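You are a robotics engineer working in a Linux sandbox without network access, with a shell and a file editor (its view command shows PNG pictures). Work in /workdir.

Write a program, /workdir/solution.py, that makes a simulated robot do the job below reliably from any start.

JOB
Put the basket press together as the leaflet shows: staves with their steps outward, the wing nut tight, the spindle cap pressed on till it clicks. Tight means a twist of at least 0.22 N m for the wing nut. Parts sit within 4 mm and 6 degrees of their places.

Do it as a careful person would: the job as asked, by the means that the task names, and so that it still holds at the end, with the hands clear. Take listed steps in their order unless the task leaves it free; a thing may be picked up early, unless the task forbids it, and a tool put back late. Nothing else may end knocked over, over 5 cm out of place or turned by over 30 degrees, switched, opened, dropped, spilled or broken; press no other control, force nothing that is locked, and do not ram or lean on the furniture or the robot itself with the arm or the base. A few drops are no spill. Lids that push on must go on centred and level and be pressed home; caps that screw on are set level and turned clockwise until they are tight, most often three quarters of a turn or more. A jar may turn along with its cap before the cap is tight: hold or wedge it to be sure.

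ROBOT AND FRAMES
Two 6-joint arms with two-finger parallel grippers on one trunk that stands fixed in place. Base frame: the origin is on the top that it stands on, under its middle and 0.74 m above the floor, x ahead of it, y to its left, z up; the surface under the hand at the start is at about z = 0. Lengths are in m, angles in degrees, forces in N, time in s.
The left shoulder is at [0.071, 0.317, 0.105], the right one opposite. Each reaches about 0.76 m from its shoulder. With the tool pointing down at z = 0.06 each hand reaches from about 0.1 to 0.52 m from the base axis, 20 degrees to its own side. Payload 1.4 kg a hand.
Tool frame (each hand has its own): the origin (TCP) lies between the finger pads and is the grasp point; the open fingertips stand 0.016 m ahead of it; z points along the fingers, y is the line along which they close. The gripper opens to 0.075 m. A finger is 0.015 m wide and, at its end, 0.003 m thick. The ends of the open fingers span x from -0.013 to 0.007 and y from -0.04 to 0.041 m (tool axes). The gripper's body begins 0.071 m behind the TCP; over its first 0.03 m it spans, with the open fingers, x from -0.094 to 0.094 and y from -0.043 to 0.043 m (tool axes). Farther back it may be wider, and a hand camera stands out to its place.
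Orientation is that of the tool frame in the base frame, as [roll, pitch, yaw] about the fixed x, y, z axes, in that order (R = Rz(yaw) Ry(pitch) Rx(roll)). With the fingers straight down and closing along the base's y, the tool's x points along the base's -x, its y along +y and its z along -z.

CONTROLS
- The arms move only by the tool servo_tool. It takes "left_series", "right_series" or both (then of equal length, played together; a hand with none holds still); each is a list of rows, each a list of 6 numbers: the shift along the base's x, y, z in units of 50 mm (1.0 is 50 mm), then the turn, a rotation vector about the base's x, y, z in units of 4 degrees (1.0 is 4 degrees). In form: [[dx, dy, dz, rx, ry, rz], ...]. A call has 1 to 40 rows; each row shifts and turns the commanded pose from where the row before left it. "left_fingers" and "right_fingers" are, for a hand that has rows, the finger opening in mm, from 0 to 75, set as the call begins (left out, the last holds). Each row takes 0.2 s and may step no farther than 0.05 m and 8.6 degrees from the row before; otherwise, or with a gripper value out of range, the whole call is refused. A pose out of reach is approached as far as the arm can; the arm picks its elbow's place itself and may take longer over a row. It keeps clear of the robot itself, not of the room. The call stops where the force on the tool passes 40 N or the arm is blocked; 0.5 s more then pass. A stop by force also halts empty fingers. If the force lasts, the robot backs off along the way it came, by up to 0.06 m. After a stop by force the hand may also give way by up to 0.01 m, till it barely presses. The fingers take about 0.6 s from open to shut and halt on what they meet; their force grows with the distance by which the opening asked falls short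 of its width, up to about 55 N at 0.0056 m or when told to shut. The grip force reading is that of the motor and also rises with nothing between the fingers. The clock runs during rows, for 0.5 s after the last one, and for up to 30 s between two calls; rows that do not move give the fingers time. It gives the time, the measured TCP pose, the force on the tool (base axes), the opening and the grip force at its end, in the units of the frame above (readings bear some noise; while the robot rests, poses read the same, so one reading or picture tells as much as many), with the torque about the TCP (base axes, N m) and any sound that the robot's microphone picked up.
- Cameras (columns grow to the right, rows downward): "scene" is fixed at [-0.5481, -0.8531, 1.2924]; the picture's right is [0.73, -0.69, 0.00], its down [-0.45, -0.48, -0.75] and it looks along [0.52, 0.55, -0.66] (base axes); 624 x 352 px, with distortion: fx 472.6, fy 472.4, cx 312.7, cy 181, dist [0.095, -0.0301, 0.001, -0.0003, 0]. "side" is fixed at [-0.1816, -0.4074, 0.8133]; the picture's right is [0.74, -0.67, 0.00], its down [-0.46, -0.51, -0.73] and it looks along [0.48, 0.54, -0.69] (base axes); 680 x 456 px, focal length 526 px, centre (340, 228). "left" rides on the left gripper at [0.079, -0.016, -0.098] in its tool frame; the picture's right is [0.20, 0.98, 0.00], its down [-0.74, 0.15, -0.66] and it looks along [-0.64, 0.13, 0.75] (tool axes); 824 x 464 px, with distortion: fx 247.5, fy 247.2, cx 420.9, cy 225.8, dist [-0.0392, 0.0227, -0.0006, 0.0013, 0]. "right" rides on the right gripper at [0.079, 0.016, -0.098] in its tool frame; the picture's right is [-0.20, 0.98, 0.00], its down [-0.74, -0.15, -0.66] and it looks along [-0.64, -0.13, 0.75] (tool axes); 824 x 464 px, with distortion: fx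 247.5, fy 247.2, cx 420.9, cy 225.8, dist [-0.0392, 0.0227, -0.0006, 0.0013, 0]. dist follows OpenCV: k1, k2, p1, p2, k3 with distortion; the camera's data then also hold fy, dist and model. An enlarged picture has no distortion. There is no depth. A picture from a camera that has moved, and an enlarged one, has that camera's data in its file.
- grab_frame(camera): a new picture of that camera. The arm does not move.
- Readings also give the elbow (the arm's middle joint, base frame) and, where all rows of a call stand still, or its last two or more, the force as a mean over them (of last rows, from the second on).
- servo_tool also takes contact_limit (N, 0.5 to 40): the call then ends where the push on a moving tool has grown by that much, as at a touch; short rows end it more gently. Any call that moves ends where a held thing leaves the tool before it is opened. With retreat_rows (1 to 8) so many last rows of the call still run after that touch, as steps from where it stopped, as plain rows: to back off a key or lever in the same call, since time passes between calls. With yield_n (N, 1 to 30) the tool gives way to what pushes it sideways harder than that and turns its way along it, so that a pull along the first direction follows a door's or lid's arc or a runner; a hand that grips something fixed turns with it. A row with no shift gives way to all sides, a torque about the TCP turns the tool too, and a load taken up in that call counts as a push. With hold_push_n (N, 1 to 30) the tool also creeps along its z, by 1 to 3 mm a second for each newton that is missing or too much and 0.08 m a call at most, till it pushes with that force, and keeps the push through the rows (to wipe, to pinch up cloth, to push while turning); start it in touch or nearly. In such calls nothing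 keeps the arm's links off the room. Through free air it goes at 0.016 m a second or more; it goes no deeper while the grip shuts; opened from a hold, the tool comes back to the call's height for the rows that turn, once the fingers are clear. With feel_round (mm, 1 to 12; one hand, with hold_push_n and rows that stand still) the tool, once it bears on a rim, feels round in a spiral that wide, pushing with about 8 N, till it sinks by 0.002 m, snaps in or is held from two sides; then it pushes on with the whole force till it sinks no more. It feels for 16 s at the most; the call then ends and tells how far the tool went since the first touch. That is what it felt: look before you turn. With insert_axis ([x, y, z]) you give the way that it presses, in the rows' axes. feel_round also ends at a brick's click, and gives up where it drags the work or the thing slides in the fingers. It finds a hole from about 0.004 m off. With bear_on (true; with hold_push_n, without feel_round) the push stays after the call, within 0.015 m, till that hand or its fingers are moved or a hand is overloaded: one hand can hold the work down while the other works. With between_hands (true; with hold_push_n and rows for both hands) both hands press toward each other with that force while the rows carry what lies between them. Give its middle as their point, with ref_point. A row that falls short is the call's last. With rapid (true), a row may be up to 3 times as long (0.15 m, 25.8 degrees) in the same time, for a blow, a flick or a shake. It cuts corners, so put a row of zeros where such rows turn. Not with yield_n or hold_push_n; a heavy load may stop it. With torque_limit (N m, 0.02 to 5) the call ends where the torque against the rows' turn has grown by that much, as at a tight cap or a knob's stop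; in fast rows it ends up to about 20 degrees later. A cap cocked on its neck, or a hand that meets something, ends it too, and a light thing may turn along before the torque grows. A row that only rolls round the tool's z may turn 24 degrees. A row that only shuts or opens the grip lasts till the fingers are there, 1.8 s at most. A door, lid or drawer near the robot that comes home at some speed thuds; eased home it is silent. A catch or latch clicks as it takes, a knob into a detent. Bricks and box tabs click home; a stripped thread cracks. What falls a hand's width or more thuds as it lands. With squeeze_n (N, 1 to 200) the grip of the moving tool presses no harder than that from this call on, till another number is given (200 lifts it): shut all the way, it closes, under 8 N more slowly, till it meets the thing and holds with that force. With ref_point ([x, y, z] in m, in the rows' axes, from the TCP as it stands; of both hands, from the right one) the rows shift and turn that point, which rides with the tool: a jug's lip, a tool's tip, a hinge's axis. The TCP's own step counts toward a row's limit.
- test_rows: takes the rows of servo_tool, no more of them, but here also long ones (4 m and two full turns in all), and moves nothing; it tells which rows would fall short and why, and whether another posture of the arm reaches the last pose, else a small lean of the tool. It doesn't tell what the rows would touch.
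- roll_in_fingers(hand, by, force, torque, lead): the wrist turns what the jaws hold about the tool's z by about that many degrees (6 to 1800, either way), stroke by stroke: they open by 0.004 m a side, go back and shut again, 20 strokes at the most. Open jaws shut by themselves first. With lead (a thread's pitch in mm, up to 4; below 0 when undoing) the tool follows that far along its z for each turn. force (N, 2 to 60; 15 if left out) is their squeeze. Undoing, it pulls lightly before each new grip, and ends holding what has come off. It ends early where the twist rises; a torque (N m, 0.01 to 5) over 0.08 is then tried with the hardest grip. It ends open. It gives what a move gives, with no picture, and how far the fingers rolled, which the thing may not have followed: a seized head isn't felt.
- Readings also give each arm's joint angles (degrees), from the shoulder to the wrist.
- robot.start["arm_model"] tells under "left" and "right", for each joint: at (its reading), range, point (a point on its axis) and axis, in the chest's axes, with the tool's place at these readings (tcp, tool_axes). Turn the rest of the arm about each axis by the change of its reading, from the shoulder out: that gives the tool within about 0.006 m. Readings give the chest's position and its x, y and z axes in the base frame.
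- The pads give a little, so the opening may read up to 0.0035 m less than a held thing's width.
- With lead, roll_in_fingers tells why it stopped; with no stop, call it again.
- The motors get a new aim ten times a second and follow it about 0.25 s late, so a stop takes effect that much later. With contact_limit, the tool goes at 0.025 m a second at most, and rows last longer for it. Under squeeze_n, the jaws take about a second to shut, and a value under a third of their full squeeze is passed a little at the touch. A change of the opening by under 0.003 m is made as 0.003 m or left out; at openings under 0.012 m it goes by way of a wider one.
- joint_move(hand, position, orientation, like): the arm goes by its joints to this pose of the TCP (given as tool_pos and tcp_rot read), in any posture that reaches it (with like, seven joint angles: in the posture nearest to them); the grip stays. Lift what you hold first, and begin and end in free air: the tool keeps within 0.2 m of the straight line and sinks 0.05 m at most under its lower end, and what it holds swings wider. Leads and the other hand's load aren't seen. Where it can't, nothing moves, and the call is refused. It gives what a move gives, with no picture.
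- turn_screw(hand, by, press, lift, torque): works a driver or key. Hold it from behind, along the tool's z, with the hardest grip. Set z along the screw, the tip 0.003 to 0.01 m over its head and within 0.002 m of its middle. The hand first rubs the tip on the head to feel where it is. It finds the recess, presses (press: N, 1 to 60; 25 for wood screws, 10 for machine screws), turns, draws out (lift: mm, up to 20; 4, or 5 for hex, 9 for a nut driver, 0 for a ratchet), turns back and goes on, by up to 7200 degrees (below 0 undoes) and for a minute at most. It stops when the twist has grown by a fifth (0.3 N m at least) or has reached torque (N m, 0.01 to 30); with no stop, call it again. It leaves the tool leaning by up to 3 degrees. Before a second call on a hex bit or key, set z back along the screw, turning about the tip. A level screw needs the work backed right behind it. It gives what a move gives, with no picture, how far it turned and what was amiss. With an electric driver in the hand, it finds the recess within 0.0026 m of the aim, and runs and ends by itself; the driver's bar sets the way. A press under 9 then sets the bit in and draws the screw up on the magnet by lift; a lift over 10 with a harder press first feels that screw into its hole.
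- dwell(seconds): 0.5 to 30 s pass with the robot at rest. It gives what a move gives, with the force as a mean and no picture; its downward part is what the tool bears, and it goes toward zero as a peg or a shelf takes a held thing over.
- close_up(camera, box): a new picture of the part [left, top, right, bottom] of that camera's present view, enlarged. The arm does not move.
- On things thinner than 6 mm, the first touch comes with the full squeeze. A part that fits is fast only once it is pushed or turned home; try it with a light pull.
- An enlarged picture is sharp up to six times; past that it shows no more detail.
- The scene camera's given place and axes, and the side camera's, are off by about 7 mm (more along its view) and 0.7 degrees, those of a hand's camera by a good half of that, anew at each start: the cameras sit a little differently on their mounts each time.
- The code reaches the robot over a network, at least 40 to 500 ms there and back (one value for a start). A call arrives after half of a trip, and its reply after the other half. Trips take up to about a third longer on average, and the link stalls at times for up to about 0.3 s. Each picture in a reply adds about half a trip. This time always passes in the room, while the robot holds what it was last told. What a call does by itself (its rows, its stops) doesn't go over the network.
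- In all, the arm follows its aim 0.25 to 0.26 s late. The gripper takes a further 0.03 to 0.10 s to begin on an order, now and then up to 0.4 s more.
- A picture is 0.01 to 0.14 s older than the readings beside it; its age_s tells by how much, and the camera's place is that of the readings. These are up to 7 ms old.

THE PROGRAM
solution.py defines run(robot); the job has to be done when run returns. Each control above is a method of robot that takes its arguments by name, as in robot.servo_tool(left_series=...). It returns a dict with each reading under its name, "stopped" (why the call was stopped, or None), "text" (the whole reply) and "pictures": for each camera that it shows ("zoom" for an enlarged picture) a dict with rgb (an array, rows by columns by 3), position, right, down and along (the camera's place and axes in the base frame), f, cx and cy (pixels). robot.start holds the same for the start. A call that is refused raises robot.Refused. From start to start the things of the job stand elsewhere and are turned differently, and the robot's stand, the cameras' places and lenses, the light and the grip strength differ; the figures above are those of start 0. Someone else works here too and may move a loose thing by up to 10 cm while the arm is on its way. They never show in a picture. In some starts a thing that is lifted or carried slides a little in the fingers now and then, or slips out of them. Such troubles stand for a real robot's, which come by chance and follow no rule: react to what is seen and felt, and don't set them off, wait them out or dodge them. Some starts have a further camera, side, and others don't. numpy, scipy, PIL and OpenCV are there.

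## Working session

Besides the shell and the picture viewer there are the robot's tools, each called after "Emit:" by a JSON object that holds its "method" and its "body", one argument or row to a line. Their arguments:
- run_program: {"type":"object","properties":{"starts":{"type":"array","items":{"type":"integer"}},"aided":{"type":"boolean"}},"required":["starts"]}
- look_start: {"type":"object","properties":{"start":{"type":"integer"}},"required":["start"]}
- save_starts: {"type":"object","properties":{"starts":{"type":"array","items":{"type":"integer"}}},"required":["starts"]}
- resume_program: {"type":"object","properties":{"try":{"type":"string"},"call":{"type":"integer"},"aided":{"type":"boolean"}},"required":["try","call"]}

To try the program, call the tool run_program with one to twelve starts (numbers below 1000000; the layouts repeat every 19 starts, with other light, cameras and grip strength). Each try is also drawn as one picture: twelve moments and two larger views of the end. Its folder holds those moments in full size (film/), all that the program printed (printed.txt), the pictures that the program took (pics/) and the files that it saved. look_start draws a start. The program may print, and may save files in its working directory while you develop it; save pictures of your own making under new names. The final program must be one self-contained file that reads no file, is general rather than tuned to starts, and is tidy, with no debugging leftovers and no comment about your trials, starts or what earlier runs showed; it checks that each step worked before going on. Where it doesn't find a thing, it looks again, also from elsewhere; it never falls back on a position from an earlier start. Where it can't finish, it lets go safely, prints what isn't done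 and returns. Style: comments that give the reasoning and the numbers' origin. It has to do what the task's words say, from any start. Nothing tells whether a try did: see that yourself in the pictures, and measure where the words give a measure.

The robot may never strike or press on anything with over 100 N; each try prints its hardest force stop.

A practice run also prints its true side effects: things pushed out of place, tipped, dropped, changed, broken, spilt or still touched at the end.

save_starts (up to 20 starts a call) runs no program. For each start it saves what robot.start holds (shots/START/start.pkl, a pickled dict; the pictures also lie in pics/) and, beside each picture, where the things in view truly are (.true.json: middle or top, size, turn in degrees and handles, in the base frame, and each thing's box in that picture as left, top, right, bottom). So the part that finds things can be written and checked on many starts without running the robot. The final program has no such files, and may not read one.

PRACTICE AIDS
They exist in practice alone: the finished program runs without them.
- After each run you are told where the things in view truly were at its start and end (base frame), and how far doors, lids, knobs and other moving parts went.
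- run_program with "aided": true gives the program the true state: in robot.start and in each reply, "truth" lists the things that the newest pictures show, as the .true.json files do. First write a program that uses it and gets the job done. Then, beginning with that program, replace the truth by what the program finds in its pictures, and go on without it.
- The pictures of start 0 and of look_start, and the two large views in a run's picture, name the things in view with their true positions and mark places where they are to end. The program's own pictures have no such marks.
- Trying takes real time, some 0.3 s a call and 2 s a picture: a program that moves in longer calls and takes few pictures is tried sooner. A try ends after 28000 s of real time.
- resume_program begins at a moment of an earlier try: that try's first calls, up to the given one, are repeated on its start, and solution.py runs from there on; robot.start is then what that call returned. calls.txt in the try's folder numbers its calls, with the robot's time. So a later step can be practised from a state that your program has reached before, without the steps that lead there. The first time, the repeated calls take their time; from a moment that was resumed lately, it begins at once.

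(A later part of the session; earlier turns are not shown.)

```bash
cd /workdir; cat src/e_search.py src/e_tumble.py
```

```text
# ---------------------------------------------------------------------------
# Finding the loose things: guesses from a wide picture, proved by a close-up.
# ---------------------------------------------------------------------------

def measure(scene, arm, thing, T, doubt, swing=0, leaning=1.5, any_turn=False):
    """Take a close look at a thing that is within doubt of pose T and swing degrees of its heading.

    A hoop or the nut may be tried at any turn. Gives the pose that fits best, and the fit.
    """
    level, middle, pitch = abs(T[2, 2]) > 0.99, thing.middle(T), max(doubt / 12, MM)
    has_heading, any_turn = thing.period or not level, any_turn and level and thing.period == 180
    turning = 20 if any_turn else 3 + swing if has_heading else 0.01
    link = Link(shift(*middle), (doubt / MM, doubt / MM, 1, leaning, leaning, turning))
    item = Item(thing.shape, link, Link(shift(*-middle) @ T))
    view = scene.view(arm, arm.picture(thing.outline(T), doubt + 3 * MM), None, [item], [thing])
    maps = edge_maps(view, 0.8 * pitch / MM * view.scale(middle))
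    offsets = grid((-doubt, doubt), (-doubt, doubt), pitch)
    yaws = np.linspace(-swing, swing, 1 + 2 * int(bool(has_heading) * swing * DEG * thing.radius / pitch / 2))
    scores = np.array([sweep(view, maps, thing.shape, about(middle, UP * yaw * DEG) @ T, offsets.reshape(-1, 3))
                       for yaw in yaws]).reshape(len(yaws), *offsets.shape[:2])
    starts = [shift(*middle + offsets[i, j]) @ rot_z(yaws[scores[:, i, j].argmax()] if len(yaws) > 1 else 0)
              for i, j in peaks(scores.max(0), 3, 3)]
    fit = best_fit([view], link, [link.T] + starts, (2 * pitch / MM, pitch / MM, 0.5, 0.25))
    if any_turn:
        # A round middle fits passably at any turn.
        fit = best_turn(view, item, thing.period)
    return chain_pose(item.chain), fit


def convincing(fit):
    """True fits score 0.45 to 0.8. Chance gives a large shape 0.2 and a small one up to 0.4."""
    return fit.score() > 0.32 + 18 / max(fit.seen(), 120)


def shows_all(fit, thing, eye):
    """Whether each quarter of a thing's length is borne out; a row of staves fits in part when
    it is shifted by one. The eye is given in the thing's frame."""
    points = thing.shape.edges_from(eye)[0]
    points, trace = points[~thing.shape.hides(eye, points)], fit.traces[0]
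    axis = (thing.high - thing.low)[:2].argmax()
    due, bounds = np.histogram(points[:, axis], 4)
    return (np.histogram(trace.points[:, axis], bounds, weights=trace.support)[0] >= 0.21 * due).all()


def inspect(scene, arm, part, doubt=0.012, any_turn=False):
    """Correct a part's pose by a close look. Tells whether it is there."""
    T, fit = measure(scene, arm, part, part.T, doubt, any_turn=any_turn)
    print("  inspect", part.name, round(fit.score(), 2), round(fit.seen()), show(gap(part.T, T)))
    # A fit that has strayed far has caught on something else.
    there = convincing(fit) and np.linalg.norm(part.middle(T) - part.middle()) < 1.5 * doubt + 2 * MM
    if there:
        part.T = T
    return there


def showing(arm, cameras, spots):
    """For each pose of the camera, which spots it shows from near enough and steeply enough."""
    view = View(arm.lens, [Link(arm.mount)], arm.hand_items(Link(np.eye(4))))
    free = cv2.erode(free_pixels(view).astype(np.uint8), np.ones((25, 25)), borderValue=0) > 0
    rays = spots.reshape(-1, 3) - cameras[:, None, :3, 3]
    at = np.clip(view.pixels((rays @ cameras[:, :3, :3]).reshape(-1, 3)), 0, view.size - 1).astype(int)
    lengths = np.linalg.norm(rays, axis=2)
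    shown = free[at[:, 1], at[:, 0]].reshape(lengths.shape) & (lengths < 0.43) & (-rays[..., 2] > 0.57 * lengths)
    return shown.reshape(len(cameras), *spots.shape[:-1])


def guesses(view, thing, admits):
    """The upright poses on the table at which a thing's edges best meet those in a wide picture.

    The function admits tells which spots of the table are to be tried.
    """
    attitudes = thing.attitudes(5 if thing.radius > 0.1 else 10)
    pitch = np.clip(thing.radius / 14, 2.5 * MM, 5 * MM)
    spots, free = grid(TABLE_X, TABLE_Y, pitch), free_pixels(view)
    maps = edge_maps(view, max(0.4 * pitch / MM, 1))
    # Bare table needs no trying: there have to be edges about the spot.
    busy = cv2.GaussianBlur(maps.max(0) * free, (0, 0), 0.5 * thing.radius / MM)
    at = view.project(spots.reshape(-1, 3) + UP * thing.centre[2]).reshape(*spots.shape[:2], 2)
    tried = admits(spots) & (cv2.remap(busy, at.astype(np.float32), None, cv2.INTER_LINEAR) > 0.05)
    # Which edges show is worked out once for each tile of the table.
    tiles = spots[..., :2] // max(0.08, thing.radius) @ (1000, 1)
    scores = np.zeros((len(attitudes), *tiles.shape))
    for tile in np.unique(tiles[tried]):
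        here = tried & (tiles == tile)
        middle = spots[here].mean(0)
        for k, attitude in enumerate(attitudes):
            scores[k][here] = sweep(view, maps, thing.shape, shift(*middle) @ attitude, spots[here] - middle, free)
    return [(shift(*spots[i, j]) @ attitudes[scores[:, i, j].argmax()], 2 * pitch + 4 * MM)
            for i, j in peaks(scores.max(0), 3, 9) if scores[:, i, j].max() > 0.2 + 0.002 / thing.radius]


def spot(scene, arm, picture, thing, admits):
    """Look for one thing in the wide picture that the arm has just taken.

    Gives the places where only a part of it seemed to show.
    """
    hints = []
    for T, doubt in guesses(scene.view(arm, picture), thing, admits):
        T, fit = measure(scene, arm, thing, T, doubt, 7, 0.3, thing is not scene.rack)
        print("  spot", thing.name, round(fit.score(), 2), round(fit.seen()), thing.middle(T) / MM, round(yaw_of(T)), round(tilt_of(T)), convincing(fit))
        if convincing(fit):
            if shows_all(fit, thing, apply(inverse(T), (arm.T @ arm.mount)[:3, 3])):
                thing.T = upright(T)
                return []
            hints.append(thing.middle(T))
    return hints


def search(scene, things, near, radius):
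    """Look over the table from one place after another, first within this radius of a point,
    until these things are found. The larger go first, lest a small shape be found in them."""
    spots = grid(TABLE_X, TABLE_Y, 0.02).reshape(-1, 3)

    def around(point, reach):
        return np.exp(-(np.linalg.norm((spots - point)[:, :2], axis=1) / reach) ** 4)

    wanted, options = around(near, radius) + 0.003, []
    for arm in scene.arms:
        targets = spots[scene.random.choice(len(spots), 12000, p=wanted / wanted.sum())]
        q = scene.viewpoints(arm, targets, (0.2, 0.34), (45, 88))
        options += zip([arm] * len(q), q, showing(arm, arm.frames(q)[-1] @ arm.mount, spots))
    for look in range(min(18, len(options))):
        arm, q, shown = options.pop(np.argmax([wanted @ shown * (1 - 0.05 * np.linalg.norm(q - arm.q))
                                               for arm, q, shown in options]))
        try:
            scene.park(scene.other(arm))
            scene.travel(arm, q)
        except Trouble:
            continue
        wanted[shown] *= 0.25
        picture, camera = arm.picture(), (arm.T @ arm.mount)[None]
        print(" view", look, arm.hand, camera[0, :3, 3] / MM); keep(arm, picture)

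        def admits(points):
            close = np.linalg.norm((points - near)[..., :2], axis=-1) < radius * (1.4 + 0.2 * look)
            return close & showing(arm, camera, points)[0]

        for thing in sorted(things, key=lambda thing: -thing.radius):
            if thing.T is None:
                for hint in spot(scene, arm, picture, thing, admits):
                    wanted += around(hint, 1.2 * thing.radius + 0.02)
        if all(thing.T is not None for thing in things):
            return
    raise Trouble("nowhere to be seen: " + ", ".join(thing.name for thing in things if thing.T is None))


def match_leaflet(view, cards):
    """How like the leaflet a picture looks at each pose, slid across by up to 20 cm in steps of 5 mm."""
    up, across = np.meshgrid(np.arange(5, 300, 5), np.arange(-405, 410, 5), indexing="ij")
    pattern = -sum(dark * (np.hypot((across - y) / wide, (up - z) / high) < 1) for y, z, wide, high, dark in DRAWINGS)
    pattern = cv2.GaussianBlur(pattern.astype(np.float32), (0, 0), 0.8)[:, 40:-40]
    points = apply(rot_y(30), np.c_[0 * up.ravel(), across.ravel(), up.ravel()] * MM)
    green = np.where(free_pixels(view), view.image[..., 1], np.nan)
    scores = []
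    for T in cards:
        at = view.project(apply(T, points)).reshape(*up.shape, 2).astype(np.float32)
        strip = cv2.remap(green, at, None, cv2.INTER_LINEAR, borderValue=np.nan)
        # What is out of sight passes for blank card.
        strip[np.isnan(strip)] = np.nanpercentile(np.r_[strip.ravel(), 0], 65)
        scores.append(cv2.matchTemplate(strip, pattern, cv2.TM_CCOEFF_NORMED)[0])
    return np.array(scores)


def find_leaflet(scene):
    """Find the leaflet behind the press, so that the hands can use the room up to it."""
    arm, middle = scene.left, scene.press.T[:3, 3]
    cards = [shift(*middle) @ rot_z(yaw) @ shift(x) for yaw in range(-20, 21, 2) for x in np.arange(0.11, 0.36, 0.005)]
    scene.park(scene.other(arm))
    choices = scene.viewpoints(arm, middle + (0.25, 0, 0.1), (0.4, 0.55), (12, 35))
    scores = []
    for q in choices[np.argsort(np.linalg.norm(choices - parked(arm, -20), axis=1))][:50:10]:
        with contextlib.suppress(Trouble):
            scene.travel(arm, q)
        picture = arm.picture(); keep(arm, picture)
        scores.append(match_leaflet(scene.view(arm, picture, hidden=[scene.beyond]), cards))
        likeness = np.mean(scores, axis=0)
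        card, slide = np.unravel_index(likeness.argmax(), likeness.shape)
        T = cards[card] @ shift(y=(slide - 40) * 5 * MM)
        print("  leaflet", round(likeness.max(), 2), T[:2, 3] / MM, round(yaw_of(T)))
        # The true place scores 0.6 to 0.8, any other under 0.3.
        if len(scores) > 1 and likeness.max() > 0.5:
            scene.things.remove(scene.beyond)
            scene.things.append(Thing("leaflet", leaflet_shape(), T))
            return


def find_kit(scene, parts):
    """Find the rack with its staves, and the other parts."""
    find_leaflet(scene)
    scene.rack = Thing("rack", rack_shape(SLOTS), period=180)
    scene.things += [scene.rack, *parts]
    search(scene, [scene.rack] + [part for part in parts if part.name != "stave"], scene.press.T[:3, 3], 0.42)
    for stave, slot in zip([part for part in parts if part.name == "stave"], SLOTS):
        stave.T = scene.rack.T @ slot
    scene.things.remove(scene.rack)
    scene.rack = Thing("rack", rack_shape(), scene.rack.T)
    scene.things.append(scene.rack)
    scene.floor = 0.0


# ---------------------------------------------------------------------------
# Finding a part that has gone missing. It may lie any way up and on other things, so a great
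# many poses are let fall onto what is known, and tried against pictures from several sides.
# ---------------------------------------------------------------------------

# A part that is seen to tilt by fewer degrees than this counts as standing straight.
ASKEW = 4


def chunks(array, size=4000):
    return np.array_split(array, 1 + len(array) // size)


class Relief:
    """The height of the known things over a square patch of the table."""

    PITCH = 2 * MM

    def __init__(self, scene, middle, reach):
        self.spots = grid(*(middle[:2, None] + (-reach, reach)), self.PITCH)
        self.heights = np.zeros(self.spots.shape[:2], np.float32)
        for thing in scene.placed():
            low, high = thing.outline().min(0) - MM, thing.outline().max(0) + MM
            probes = self.spots + UP * min(high[2], 0.3)
            sinking = ((probes > low) & (probes < high))[..., :2].all(2)
            while sinking.any():
                # Steps of 2 mm cannot pass through the dish's floor with 0.7 mm added on each side.
                away = thing.shape.distance(apply(inverse(thing.T), probes[sinking]))
                touching = np.zeros_like(sinking)
                touching[sinking] = away < 0.7 * MM
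                self.heights[touching] = np.maximum(self.heights, probes[..., 2])[touching]
                probes[sinking, 2] -= np.maximum(away, 2 * MM)
                sinking &= ~touching & (probes[..., 2] > low[2])

    def read(self, field, points):
        """The values of a field over the patch, at these rows of points."""
        at = (points[..., 1::-1] - self.spots[0, 0, 1::-1].astype(np.float32)) / self.PITCH
        return cv2.remap(field, at.astype(np.float32), None, cv2.INTER_NEAREST)

    def shade(self, eye):
        """For each spot, the height below which this eye cannot see."""
        return np.max([(self.read(self.heights, self.spots + t * (eye - self.spots)) - t * eye[2]) / (1 - t)
                       for t in np.arange(0, 0.7, 0.005)], axis=0).astype(np.float32)


class Tumbler:
    """A part in many poses at once. These are poses of its middle, in single precision for speed."""

    def __init__(self, part, relief, random):
        self.relief, self.random = relief, random
        # For 150 directions spread evenly around it, 64 samples of the edges that show from there.
        height, angle = np.linspace(-0.99, 0.99, 150), np.arange(150) * math.pi * (3 - math.sqrt(5))
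        self.directions = np.c_[np.sqrt(1 - height ** 2)[:, None] * np.c_[np.cos(angle), np.sin(angle)], height]
        aspects = []
        for eye in part.centre + 0.3 * self.directions:
            points, tangents = part.shape.edges_from(eye)
            pick = np.flatnonzero(~part.shape.hides(eye, points))
            pick = pick[np.linspace(0, len(pick) - 1, 64).astype(int)]
            aspects.append((points[pick] - part.centre, tangents[pick]))
        self.points, self.tangents = np.float32(aspects).transpose(1, 0, 2, 3)
        # It rests on 128 of those points, each as far as can be from those before it.
        cloud, picked = self.points.reshape(-1, 3), []
        apart = np.linalg.norm(cloud, axis=1)
        for _ in range(128):
            picked.append(cloud[apart.argmax()])
            apart = np.minimum(apart if len(picked) > 1 else np.inf, np.linalg.norm(cloud - picked[-1], axis=1))
        self.skin = np.array(picked)

    def rest(self, poses):
        """Set each pose at the height at which the part touches what is below it."""
        points = (poses[:, :3, :3].reshape(-1, 3) @ self.skin.T).reshape(len(poses), 3, -1)
        points[:, :2] += poses[:, :2, 3:]
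        poses[:, 2, 3] = (self.relief.read(self.relief.heights, points.transpose(0, 2, 1)) - points[:, 2]).max(1)
        return poses

    def jiggled(self, poses, slide, swing):
        """The poses, each shifted and turned at random by about these amounts along the three axes."""
        poses = poses.copy()
        turns = Rotation.from_rotvec(self.random.normal(size=(len(poses), 3)) * swing).as_matrix()
        poses[:, :3, :3] = np.float32(turns) @ poses[:, :3, :3]
        poses[:, :3, 3] += self.random.normal(size=(len(poses), 3)) * slide
        return poses

    def fall(self, places):
        """Poses over these places that have come to rest: whatever tipping lowers the part is kept."""
        poses = np.tile(np.eye(4, dtype=np.float32), (len(places), 1, 1))
        poses[:, :3, :3] = Rotation.from_quat(self.random.normal(size=(len(places), 4))).as_matrix()
        poses[:, :3, 3] = places
        self.rest(poses)
        for swing in np.geomspace(25, 2, 24) * DEG:
            tipped = self.rest(self.jiggled(poses, 0, (swing, swing, 0)))
            lower = tipped[:, 2, 3] < poses[:, 2, 3]
            poses[lower] = tipped[lower]
        return poses

    def likeness(self, poses, look, maps):
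        """How well the part's edges meet those in a look's maps, at each pose."""
        local = np.float32(inverse(look.camera)) @ poses
        aspect = (-(local[:, None, :3, 3] @ local[:, :3, :3])[:, 0] @ self.directions.T).argmax(1)
        x, y, z = (local[:, :3, :3] @ self.points[aspect].transpose(0, 2, 1) + local[:, :3, 3:]).transpose(1, 0, 2)
        dx, dy, dz = (local[:, :3, :3] @ self.tangents[aspect].transpose(0, 2, 1)).transpose(1, 0, 2)
        direction = np.round(np.arctan2(dx * z - x * dz, y * dz - dy * z) * np.float32(8 / math.pi)) % 8
        picture, rows, z = look.view.picture, look.view.size[1], np.maximum(z, MM)
        u, v = picture["cx"] - 0.5 + picture["f"] * x / z, picture["cy"] - 0.5 + picture["f"] * y / z
        world = self.points[aspect] @ poses[:, :3, :3].transpose(0, 2, 1) + poses[:, None, :3, 3]
        shown = (v > 0) & (v < rows - 1) & (world[..., 2] > self.relief.read(look.shade, world) - 3 * MM)
        return (cv2.remap(maps, u, v + int(rows) * direction, cv2.INTER_NEAREST) * shown).mean(1)


class Look:
    """A close-up of a patch of the table, and the edges in it that no known thing accounts for."""

    def __init__(self, scene, arm, picture, relief, target):
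        self.hand = Link(arm.T, (1.5, 1.5, 1.5, 0.4, 0.4, 0.4))
        known = [Item(thing.shape, Link(thing.T)) for thing in scene.placed()]
        view = scene.view(arm, picture, self.hand, known, scene.placed())
        fit, self.scale = Fit([view], (2, 1, 0.5)), view.scale(target)
        self.camera = chain_pose(view.chain)
        self.shade, self.free = relief.shade(self.camera[:3, 3]), free_pixels(view)
        taken = np.zeros((8, *self.free.shape), np.uint8)
        for trace in fit.traces:
            direction = np.round(np.arctan2(trace.along[:, 0], -trace.along[:, 1]) * 8 / math.pi).astype(int)
            for k in (-1, 0, 1):
                taken[((direction + k) % 8, *np.round(trace.at).astype(int).T[::-1])] = 1
        spread = np.ones((1 + 2 * int(1.5 * self.scale),) * 2)
        self.edges = edge_maps(view, 0.5) * self.free * [1 - 0.8 * cv2.dilate(t, spread) for t in taken]
        self.hand = Link(self.hand.T, (0.7, 0.7, 0.7, 0.2, 0.2, 0.2))
        self.view = scene.view(arm, picture, self.hand)

    def maps(self, blur):
        """The maps, one under the other, blurred by so many mm and less what chance gives thereabouts."""
        maps = np.array([cv2.GaussianBlur(edges, (0, 0), blur * self.scale) for edges in np.float32(self.edges)])
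        chance = cv2.GaussianBlur(maps.mean(0), (0, 0), 12 * self.scale)
        return np.vstack((maps - chance) * self.free * np.float32(blur * self.scale))


def sift(tumbler, looks, poses, fineness):
    """The few poses that the looks bear out best, each bettered by trying others ever closer around it."""
    for blur, kept, tries in ((2.5, 600, 1), (2, 200, 100), (1.3, 60, 200), (0.8, 12, 300)):
        blur = max(blur * fineness, 0.5)
        tried = np.repeat(poses, tries, axis=0)
        if tries > 1:
            tried = tumbler.jiggled(tried, 0.9 * blur * MM, 2.5 * blur / fineness * DEG)
            tried[::tries] = poses
        scores = sum(np.concatenate([tumbler.likeness(some, look, maps) for some in chunks(tried)])
                     for look in looks for maps in [look.maps(blur)]).reshape(len(poses), tries)
        poses = tried[np.arange(len(poses)) * tries + scores.argmax(1)][np.argsort(-scores.max(1))[:kept]]
    return poses


def best_of(part, looks, poses):
    """Fit the part to all looks from each of these poses of its middle. Gives the best pose and its fit."""
    found = []
    for T in poses:
        link = Link(pose(Rotation.from_matrix(T[:3, :3]).as_matrix(), T[:3, 3]), (3, 3, 3, 6, 6, 6))
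        item, views = Item(part.shape, link, Link(shift(*-part.centre))), [copy.copy(look.view) for look in looks]
        for look, view in zip(looks, views):
            look.hand.T, view.items = look.hand.prior, [item, *view.items]
        fit = Fit(views, (1.5, 1, 0.5, 0.25))
        found.append((chain_pose(item.chain), fit))
    print("   best of", [(round(f.evidence()), round(tilt_of(U))) for U, f in sorted(found, key=lambda p: -p[1].evidence())])
    # Where the pictures leave it open, a part counts as standing.
    return max(found, key=lambda pair: pair[1].evidence() + 15 * (pair[0][2, 2] > 0.98))


def take_look(scene, looks, relief, target, reach, distances):
    """Add a look at all within reach of the target: steep, and from a side that the others do not have."""
    spots = target + grid((-reach, reach * 1.01), (-reach, reach * 1.01), reach / 4).reshape(-1, 3)
    taken, options = [unit(look.camera[:3, 3] - target) for look in looks], []
    for arm in scene.arms:
        q = scene.viewpoints(arm, target, distances, (45, 88))
        cameras = arm.frames(q)[-1] @ arm.mount
        sides = unit(cameras[:, :3, 3] - target)
        novel = cdist(sides, taken).min(1, initial=0.7) if taken else 0
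        options += zip(showing(arm, cameras, spots).mean(1) + 2 * sides[:, 2] + 1.5 * novel, [arm] * len(q), q)
    for _, arm, q in sorted(options, key=lambda option: -option[0])[:30:6]:
        with contextlib.suppress(Trouble):
            scene.park(scene.other(arm))
            scene.travel(arm, q)
            picture = arm.picture(spots); keep(arm, picture)
            looks.append(Look(scene, arm, picture, relief, target))
            return


def rummage(scene, part, middle, likely):
    """Look for a part within 15 cm of this point, or cocked near one of these poses. Gives its pose, or None."""
    relief, looks, fineness = Relief(scene, middle, 0.15 + 2 * part.radius), [], min(1, part.radius / 0.03)
    for _ in range(3):
        take_look(scene, looks, relief, middle, 0.13, (0.24, 0.34))
    if not looks:
        return None
    tumbler = Tumbler(part, relief, scene.random)
    places = middle + scene.random.uniform(-0.15, 0.15, (200000, 3))
    poses = [tumbler.fall(some) for some in chunks(places)]
    poses += [tumbler.jiggled(np.tile(np.float32(T @ shift(z=3 * MM)), (6000, 1, 1)), 3 * MM,
                              np.array((10, 10, 4)) * DEG) @ np.float32(shift(*part.centre)) for T in likely]
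    T, fit = best_of(part, looks, sift(tumbler, looks, np.vstack(poses), fineness))
    print("  rummage", part.name, middle / MM, round(fit.score(), 2), round(fit.seen()), part.middle(T) / MM, round(tilt_of(T)))
    if fit.score() < 0.33:
        return None
    # Turned over, a part looks much the same from afar; a close look tells.
    take_look(scene, looks, relief, part.middle(T), part.radius + 0.01, (0.2, 0.3))
    flips = np.array([np.eye(4), rot_x(180), rot_y(180), rot_z(180), rot_z(90), rot_z(-90)])
    T, fit = best_of(part, looks, sift(tumbler, looks, np.float32(T @ shift(*part.centre) @ flips), fineness))
    print("  closer", round(fit.score(), 2), round(fit.seen()), part.middle(T) / MM, round(tilt_of(T)))
    # True fits score 0.5 to 0.7, false ones up to 0.43.
    if fit.score() < 0.45:
        return None
    # The hoops and the collar are the same either way up.
    over = about(part.centre, (math.pi, 0, 0))
    if T[2, 2] < 0 and part.shape.distance(apply(over, part.corners)).max() < MM:
        T = T @ over
    return about(part.middle(T), np.cross(T[:3, 2], UP)) @ T if tilt_of(T) < ASKEW else T


def look_on_press(scene, part, likely):
    """Look from three places whether a part is in one of these poses. Gives its pose, or None."""
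    arm = scene.left
    scene.park(scene.other(arm))
    choices = scene.viewpoints(arm, np.mean([part.middle(T) for T in likely], axis=0), (0.16, 0.28), (25, 70))
    for q in choices[:3]:
        with contextlib.suppress(Trouble):
            scene.travel(arm, q)
        T, fit = max((measure(scene, arm, part, T, 3 * MM, any_turn=True) for T in likely),
                     key=lambda found: found[1].evidence())
        print("  on press", part.name, round(fit.score(), 2), round(fit.seen()), T[:3, 3] / MM)
        if fit.score() > 0.45 and convincing(fit):
            return T
    return None


def find_again(scene, part, seats):
    """Find a part that was moved or has fallen: on or over its seats, in the rack, or anywhere around."""
    if part.name == "stave":
        likely = unblocked(scene, part, [*seats, *scene.rack.T @ SLOTS])
    else:
        likely = [shift(z=h) @ seats[0] for h in np.arange(-0.01, part.entry - part.seat + 0.005, 0.005)]
    likely = [T for T in likely if np.linalg.norm((T[:3, 3] - part.last)[:2]) < 0.07]
    # The patch where it was last known comes first, then those around it.
    patches = np.r_[part.last[:2], 0.03] + grid((-0.48, 0.5), (-0.72, 0.75), 0.24).reshape(-1, 3)
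    patches[:, :2] = np.clip(patches[:, :2], (0.1, -0.36), (0.5, 0.58))
    patches = patches[np.argsort(np.linalg.norm((patches - part.last)[:, :2], axis=1))]
    patches = [p for k, p in enumerate(patches) if cdist([p], patches[:k]).min(initial=1) > 0.1]
    for arm in scene.arms:
        scene.park(arm)
    scene.floor = UNSEEN
    try:
        for patch in 2 * [*patches[:5], *patches[:1], *patches[5:]]:
            near = likely if patch is patches[0] else []
            if near:
                part.T = look_on_press(scene, part, near)
            if part.T is None:
                part.T = rummage(scene, part, patch, near)
            if part.T is not None:
                return
    finally:
        scene.floor = 0.0
    raise Impasse(f"the {part.name} is nowhere to be seen")
```

```bash
cd /workdir; cat src/f_plan.py
```

```text
# ---------------------------------------------------------------------------
# Choosing an arm and a grip that serve both to pick a part up and to set it down.
# ---------------------------------------------------------------------------

# The leans from the vertical, in degrees, at which a hand takes a small part off the table.
STEEP = (-45, -35, -25, -15, 0, 15, 25, 35, 45)


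class Grip:
    """The tool's pose in a part's frame, and the width between the pads."""

    def __init__(self, T, width):
        self.T, self.width = T, width


def grips(width, leans, heights, at=0.0, azimuths=(0,), aside=0.0):
    """Grips that close along a part's y, over x = at and y = aside, with the fingertips at these
    heights (all mm).

    With a positive lean the tool points toward the part's +x and has its camera underneath.
    """
    found = []
    for lean in leans:
        T = rot_y(180 - lean)
        lowest = apply(T, np.array([(6, 0, TIP), (-7.5, 0, TIP)]))[:, 2].min()
        x = at * np.sign(lean) - apply(T, (0, 0, 8))[0]
        found += [Grip(rot_z(azimuth) @ shift(x * MM, aside * MM, (height - lowest) * MM) @ T, width * MM)
                  for height in heights for azimuth in azimuths]
    return found


class Part(Thing):
    """A loose part of the kit."""

    def __init__(self, name, shape, period, seat, grips, falls=(), spare=(), entry=SPINDLE_TOP, play=1.5):
        super().__init__(name, shape, None, period)
        self.falls = falls          # the turns that take it to the other ways it can lie
        self.last = None            # where to begin looking if it goes missing
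        self.gripped = None         # its pose in the tool frame when it was last gripped
        self.seat = seat * MM       # the height of its foot once it is in place
        self.grips = grips
        self.spare = spare          # further grips, to move it to a better place or stand it up again
        self.entry = entry * MM     # the height at which its foot first meets the press
        self.play = play * MM       # how far off it may be lined up there


def hoop(name, inner, seat):
    """Over the staves a hoop has to be held by a lug; on the table its band will do too."""
    band = [grip for side in (-1, 1)
            for grip in grips(2.8, (-15, 10, 35), (3,), azimuths=(-50, 0, 50), aside=side * (inner + 1.4))]
    return Part(name, hoop_shape(inner, inner + 2.8, inner + 23.2), 180, seat,
                grips(10, (-45, -35, 35, 40, 45, 50), (2,), -inner - 18.2), (), band)


def lying_grips(part, R, width, height, azimuths, offset):
    """Grips on a part that lies on the table after the turn R, so far from its middle along its own axes (mm)."""
    frame = shift(*np.array(offset) * MM) @ inverse(part.resting(R))
    return [Grip(frame @ grip.T, grip.width)
            for grip in grips(width, (-35, -15, 5, 25, 40, 50), (height,), azimuths=azimuths)]


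def rim_grips(r, thickness):
    """Grips on a disc by its two faces, reaching 16 mm in from its edge."""
    return [Grip(shift(z=thickness / 2 * MM) @ rot_x(side) @ grip.T, grip.width)
            for grip in grips(thickness, (0,), (r - 16,)) for side in (-90, 90)]


def stave():
    """Standing, a stave is taken by its top step. Lying, it is taken across its width, or by
    its faces if it is on its side; its three steps are 16.5, 13 and 8.6 mm thick."""
    back, front, *sides = falls = [rot_y(-90), rot_y(96), rot_x(90), rot_x(-90)]
    top = grips(8.6, (10, 15, 20, 25, 30, 36), (73,), azimuths=(90, -90))
    low = [grip for side in (-1, 1) for grip in grips(13, (0, 15, 30), (45,), azimuths=(90 * side,), aside=-2.5 * side)]
    part = Part("stave", stave_shape(), 360, DISH_FLOOR, top, falls, low, SOCKET_TOP, 1.0)
    for along, thickness in ((-22, 16.5), (3, 13), (28, 8.6)):
        for R in (back, front):
            part.spare += lying_grips(part, R, 31, 3, (0, 180), (0, 0, along))
        for R in sides:
            part.spare += lying_grips(part, R, thickness, 10, (90, -90), ((thickness - 16.5) / 2, 0, along))
    return part


def wing_nut():
    """It is taken by its hub, or else by its wing tips. On its side it rolls till a wing is down."""
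    sides = [rot_y(18) @ rot_x(90), rot_y(-18) @ rot_x(90)]
    tips = grips(57.3, (-135, -100, -60, *STEEP[::2], 60, 100, 135), (9,), azimuths=(90,))
    askew = grips(25, STEEP[2::2], (3,), azimuths=(-20, 20))
    part = Part("wing nut", nut_shape(), 180, 166.5, grips(25, STEEP, (3,)), [*sides, rot_x(90)], tips + askew)
    for R in sides:
        part.spare += lying_grips(part, R, 57, 2, (90, -90), (0, 0, 5))
    return part


def kit():
    """The parts in the leaflet's order."""
    return [
        Part("drain plate", plate_shape(38, 3, 12, 22, 6.7), 0, DISH_FLOOR,
             grips(24, (-50, -46, -42, -38, -34, 45, 50, 54), (6, 9)), (),
             grips(24, (-20, 0, 25), (6,)) + rim_grips(38, 3)),
        *(stave() for _ in range(8)),
        hoop("wide hoop", 57.5, 68),
        hoop("narrow hoop", 53, 104),
        Part("press plate", plate_shape(40, 9, 12.9, 88, 7.5), 0, 58, grips(25.6, (-55, -45, 35, 45, 55), (62, 70)),
             [rot_y(109)], grips(25.6, (-85, -70, -20, 0, 20, 75, 85), (56,)) + rim_grips(40, 9)),
        Part("thrust collar", ring_shape(17, 10, 6.7), 0, 146, grips(34, STEEP, (2,), -3), [rot_y(90)]),
        wing_nut(),
        Part("spindle cap", cap_shape(), 0, 178.5, grips(18, (15, 20, 25, 30), (4,)), [rot_y(90), rot_y(180)],
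             grips(18, (-135, -60, *STEEP[::2], 60, 135), (4,), -3), play=0.5)]


# A carry that is more strained than this is not tried.
HOPELESS = 15
# What it counts to put a part down on the way and take it afresh.
REGRIP = 4


def strain(scene, arm, poses, heights, opening, skip):
    """How awkward it is to hold the tool at these heights over each pose: about 1 with room to
    spare, and without bound toward a joint's limit or a collision."""
    poses = np.array([shift(z=h) for h in heights]) @ np.reshape(poses, (-1, 1, 4, 4))
    q = arm.solve(poses)
    room = arm.room(q).reshape(poses.shape[:2])
    clear = np.zeros(room.shape)
    # A hand that points upward has no place on a table.
    reached = (room > 1).all(1) & (poses[:, 0, 2, 2] < 0.1)
    if reached.any():
        clear[reached] = scene.clearance(arm, q.reshape(*room.shape, 6)[reached].reshape(-1, 6),
                                         min(opening, 0.075), skip, True).reshape(-1, len(heights))
    cost = 4 / np.maximum(room - 1, 1e-3) + 3 / np.maximum(clear / MM - 0.5, 1e-3)
    for failed in (angles for which, angles in scene.shunned if which is arm):
        apart = np.nan_to_num(np.linalg.norm(q - failed, axis=1)).reshape(room.shape) / DEG
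        cost += 5 * np.exp(-(apart / 15) ** 2) + 1.5 * np.exp(-(apart / 40) ** 2)
    return cost


def pick_strain(scene, arm, part, poses, width, gone=(), rise=0.0):
    """The same for taking a part up, where it may have to rise so far to come off the press."""
    return strain(scene, arm, poses, np.arange(0, rise + 0.013, 0.012), width + 0.014, [part, *gone]).max(1)


def place_strain(scene, arm, part, poses, width, seat):
    """The same for going down to a seat, and how far above it the hand has to let go."""
    top = max(part.entry - seat[2, 3], 0) + 0.008
    heights = np.linspace(0, top, 2 + int(top / 0.01))
    steps = strain(scene, arm, poses, heights, width + 0.006, [part])
    # A height costs the worst that is met on the way down to it, and the drop that is left.
    cost = np.maximum.accumulate(steps[:, ::-1], 1)[:, ::-1]
    cost[:, 1:] += np.where(heights < top - 0.08, 2 + heights / 0.02, np.inf)[1:]
    return cost.min(1), heights[cost.argmin(1)]


class Plan:
    """One carry: the arm, its grip on the part, and the part's poses at either end."""

    def __init__(self, strain, arm, part, grip, source, goal, drop=0.0, final=True):
        self.strain, self.arm, self.part, self.grip = strain, arm, part, grip
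        self.source, self.goal, self.drop = source, goal, drop
        self.final = final  # whether the goal is on the press


def on_press(scene, T):
    return np.linalg.norm((T - scene.press.T)[:2, 3]) < 0.06 and T[2, 3] > 0.025


def unblocked(scene, part, places):
    """Those of these places that no other part takes up or lies across."""
    points = np.vstack([part.skin.reshape(-1, 3) + UP * h for h in (0, 0.01, 0.02)])
    others = [other for other in scene.placed(part) if isinstance(other, Part) and "plate" not in other.name]
    return [T for T in places
            if all(other.shape.distance(apply(inverse(other.T) @ T, points)).min() > MM for other in others)]


def resting_places(scene, part, fallen=False):
    """Poses in which the part could be put down: free slots of the rack, or bare spots of the table."""
    spots = grid((0.12, 0.5), (-0.3, 0.56), 0.03).reshape(-1, 3)
    for thing in scene.placed(part):
        spots = spots[thing.shape.distance(apply(inverse(thing.T), spots + UP * 3 * MM)) > part.radius + 0.022]
    # Spots before the press are within reach of both arms.
    near = spots[np.argsort(np.linalg.norm(spots - scene.press.T[:3, 3] * (0.6, 0.4, 0), axis=1))][:60:2]
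    some = scene.random.permutation(spots)[:10 * fallen]
    if part.name == "stave":
        places = unblocked(scene, part, scene.rack.T @ SLOTS)
    else:
        places = [shift(*p) @ attitude for p in [*near, *some] for attitude in part.attitudes(30)]
    return np.array(places + [shift(*p) @ rot_z(yaw) @ attitude for R in part.falls for p in some
                              for yaw in [scene.random.uniform(0, 45)] for attitude in part.attitudes(45, R)])


def plan_carry(scene, part, seats):
    """The least strained way to take a part to its seat, which it may enter in any of these poses.

    Where no grip serves well at both ends, this is the first leg, to a place where it is taken afresh.
    Gives None where there is no way.
    """
    fallen, sources = tilt_of(part.T) > 15, part.T @ part.turns()
    holds = [(arm, grip) for arm in scene.arms for grip in [*part.grips, *part.spare]]
    rise = max(part.entry - part.T[2, 3], 0) * on_press(scene, part.T)
    picks = np.array([pick_strain(scene, arm, part, sources @ grip.T, grip.width, (), rise) for arm, grip in holds])
    places, drops = np.array([place_strain(scene, arm, part, seats @ grip.T, grip.width, seats[0])
                              for arm, grip in holds]).transpose(1, 0, 2)
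    places += [[REGRIP * (grip not in part.grips)] for _, grip in holds]
    # For each hold, the strain that is still to come once the part is in the hand.
    onward, stands = places.min(1), resting_places(scene, part, fallen)
    if (picks.min(1) + onward).min() > REGRIP + 3 and len(stands):
        poses = stands[:, None] @ part.turns()
        there = np.array([pick_strain(scene, arm, part, poses @ grip.T, grip.width)
                          for arm, grip in holds]).reshape(len(holds), *poses.shape[:2])
        for _ in range(3 if fallen else 1):
            by_way = there.min(2) + (there.min(2) + onward[:, None]).min(0) + REGRIP * (2 - stands[:, 2, 2])
            onward = np.minimum(onward, by_way.min(1))
    k = (picks.min(1) + onward).argmin()
    (arm, grip), i = holds[k], picks[k].argmin()
    if max(picks[k, i], onward[k] / 3) > HOPELESS:
        return None
    if onward[k] == places[k].min():
        j = places[k].argmin()
        return Plan(picks[k, i] + onward[k], arm, part, grip, sources[i], seats[j], drops[k, j])
    j = by_way[k].argmin()
    return Plan(picks[k, i] + onward[k], arm, part, grip, sources[i], poses[j, there[k, j].argmin()], final=False)


def plan_stave(scene, staves, seats):
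    """The next stave to carry, such that each of the others still has a socket that suits it."""
    arm, holds = scene.left, np.array([grip.T for grip in staves[0].grips])
    width = staves[0].grips[0].width

    def carries(some):
        options = [(stave, unblocked(scene, stave, seats)) for stave in some]
        return [plan for stave, free in options if free for plan in [plan_carry(scene, stave, np.array(free))] if plan]

    standing = [stave for stave in staves if tilt_of(stave.T) < 15]
    odd = carries([stave for stave in staves if stave not in standing])
    # A fallen one may be in the others' way, so it goes first if it can be taken with ease.
    plans = [(-np.inf, plan) for plan in odd
             if pick_strain(scene, plan.arm, plan.part, plan.source @ plan.grip.T, plan.grip.width)[0] < 4]
    if standing:
        now, later = (np.array([pick_strain(scene, arm, stave, stave.T @ holds, width, gone)
                                for stave in standing]) for gone in ((), standing))
        places = np.array([place_strain(scene, arm, staves[0], seat @ holds, width, seat)[0] for seat in seats])
        best = np.minimum((later[:, None] + places).min(2), 2 * HOPELESS)
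        for i, j in zip(*linear_sum_assignment(best)):
            k, stave = (now[i] + places[j]).argmin(), standing[i]
            plan = Plan(now[i, k] + places[j, k], arm, stave, stave.grips[k], stave.T, seats[j])
            if plan.strain < HOPELESS and unblocked(scene, stave, seats[j:j + 1]):
                plans.append((plan.strain - 0.9 * best[i, j], plan))
    plans = plans or [(plan.strain, plan) for plan in odd + carries(standing)]
    return min(plans, key=lambda pair: pair[0])[1] if plans else None
```

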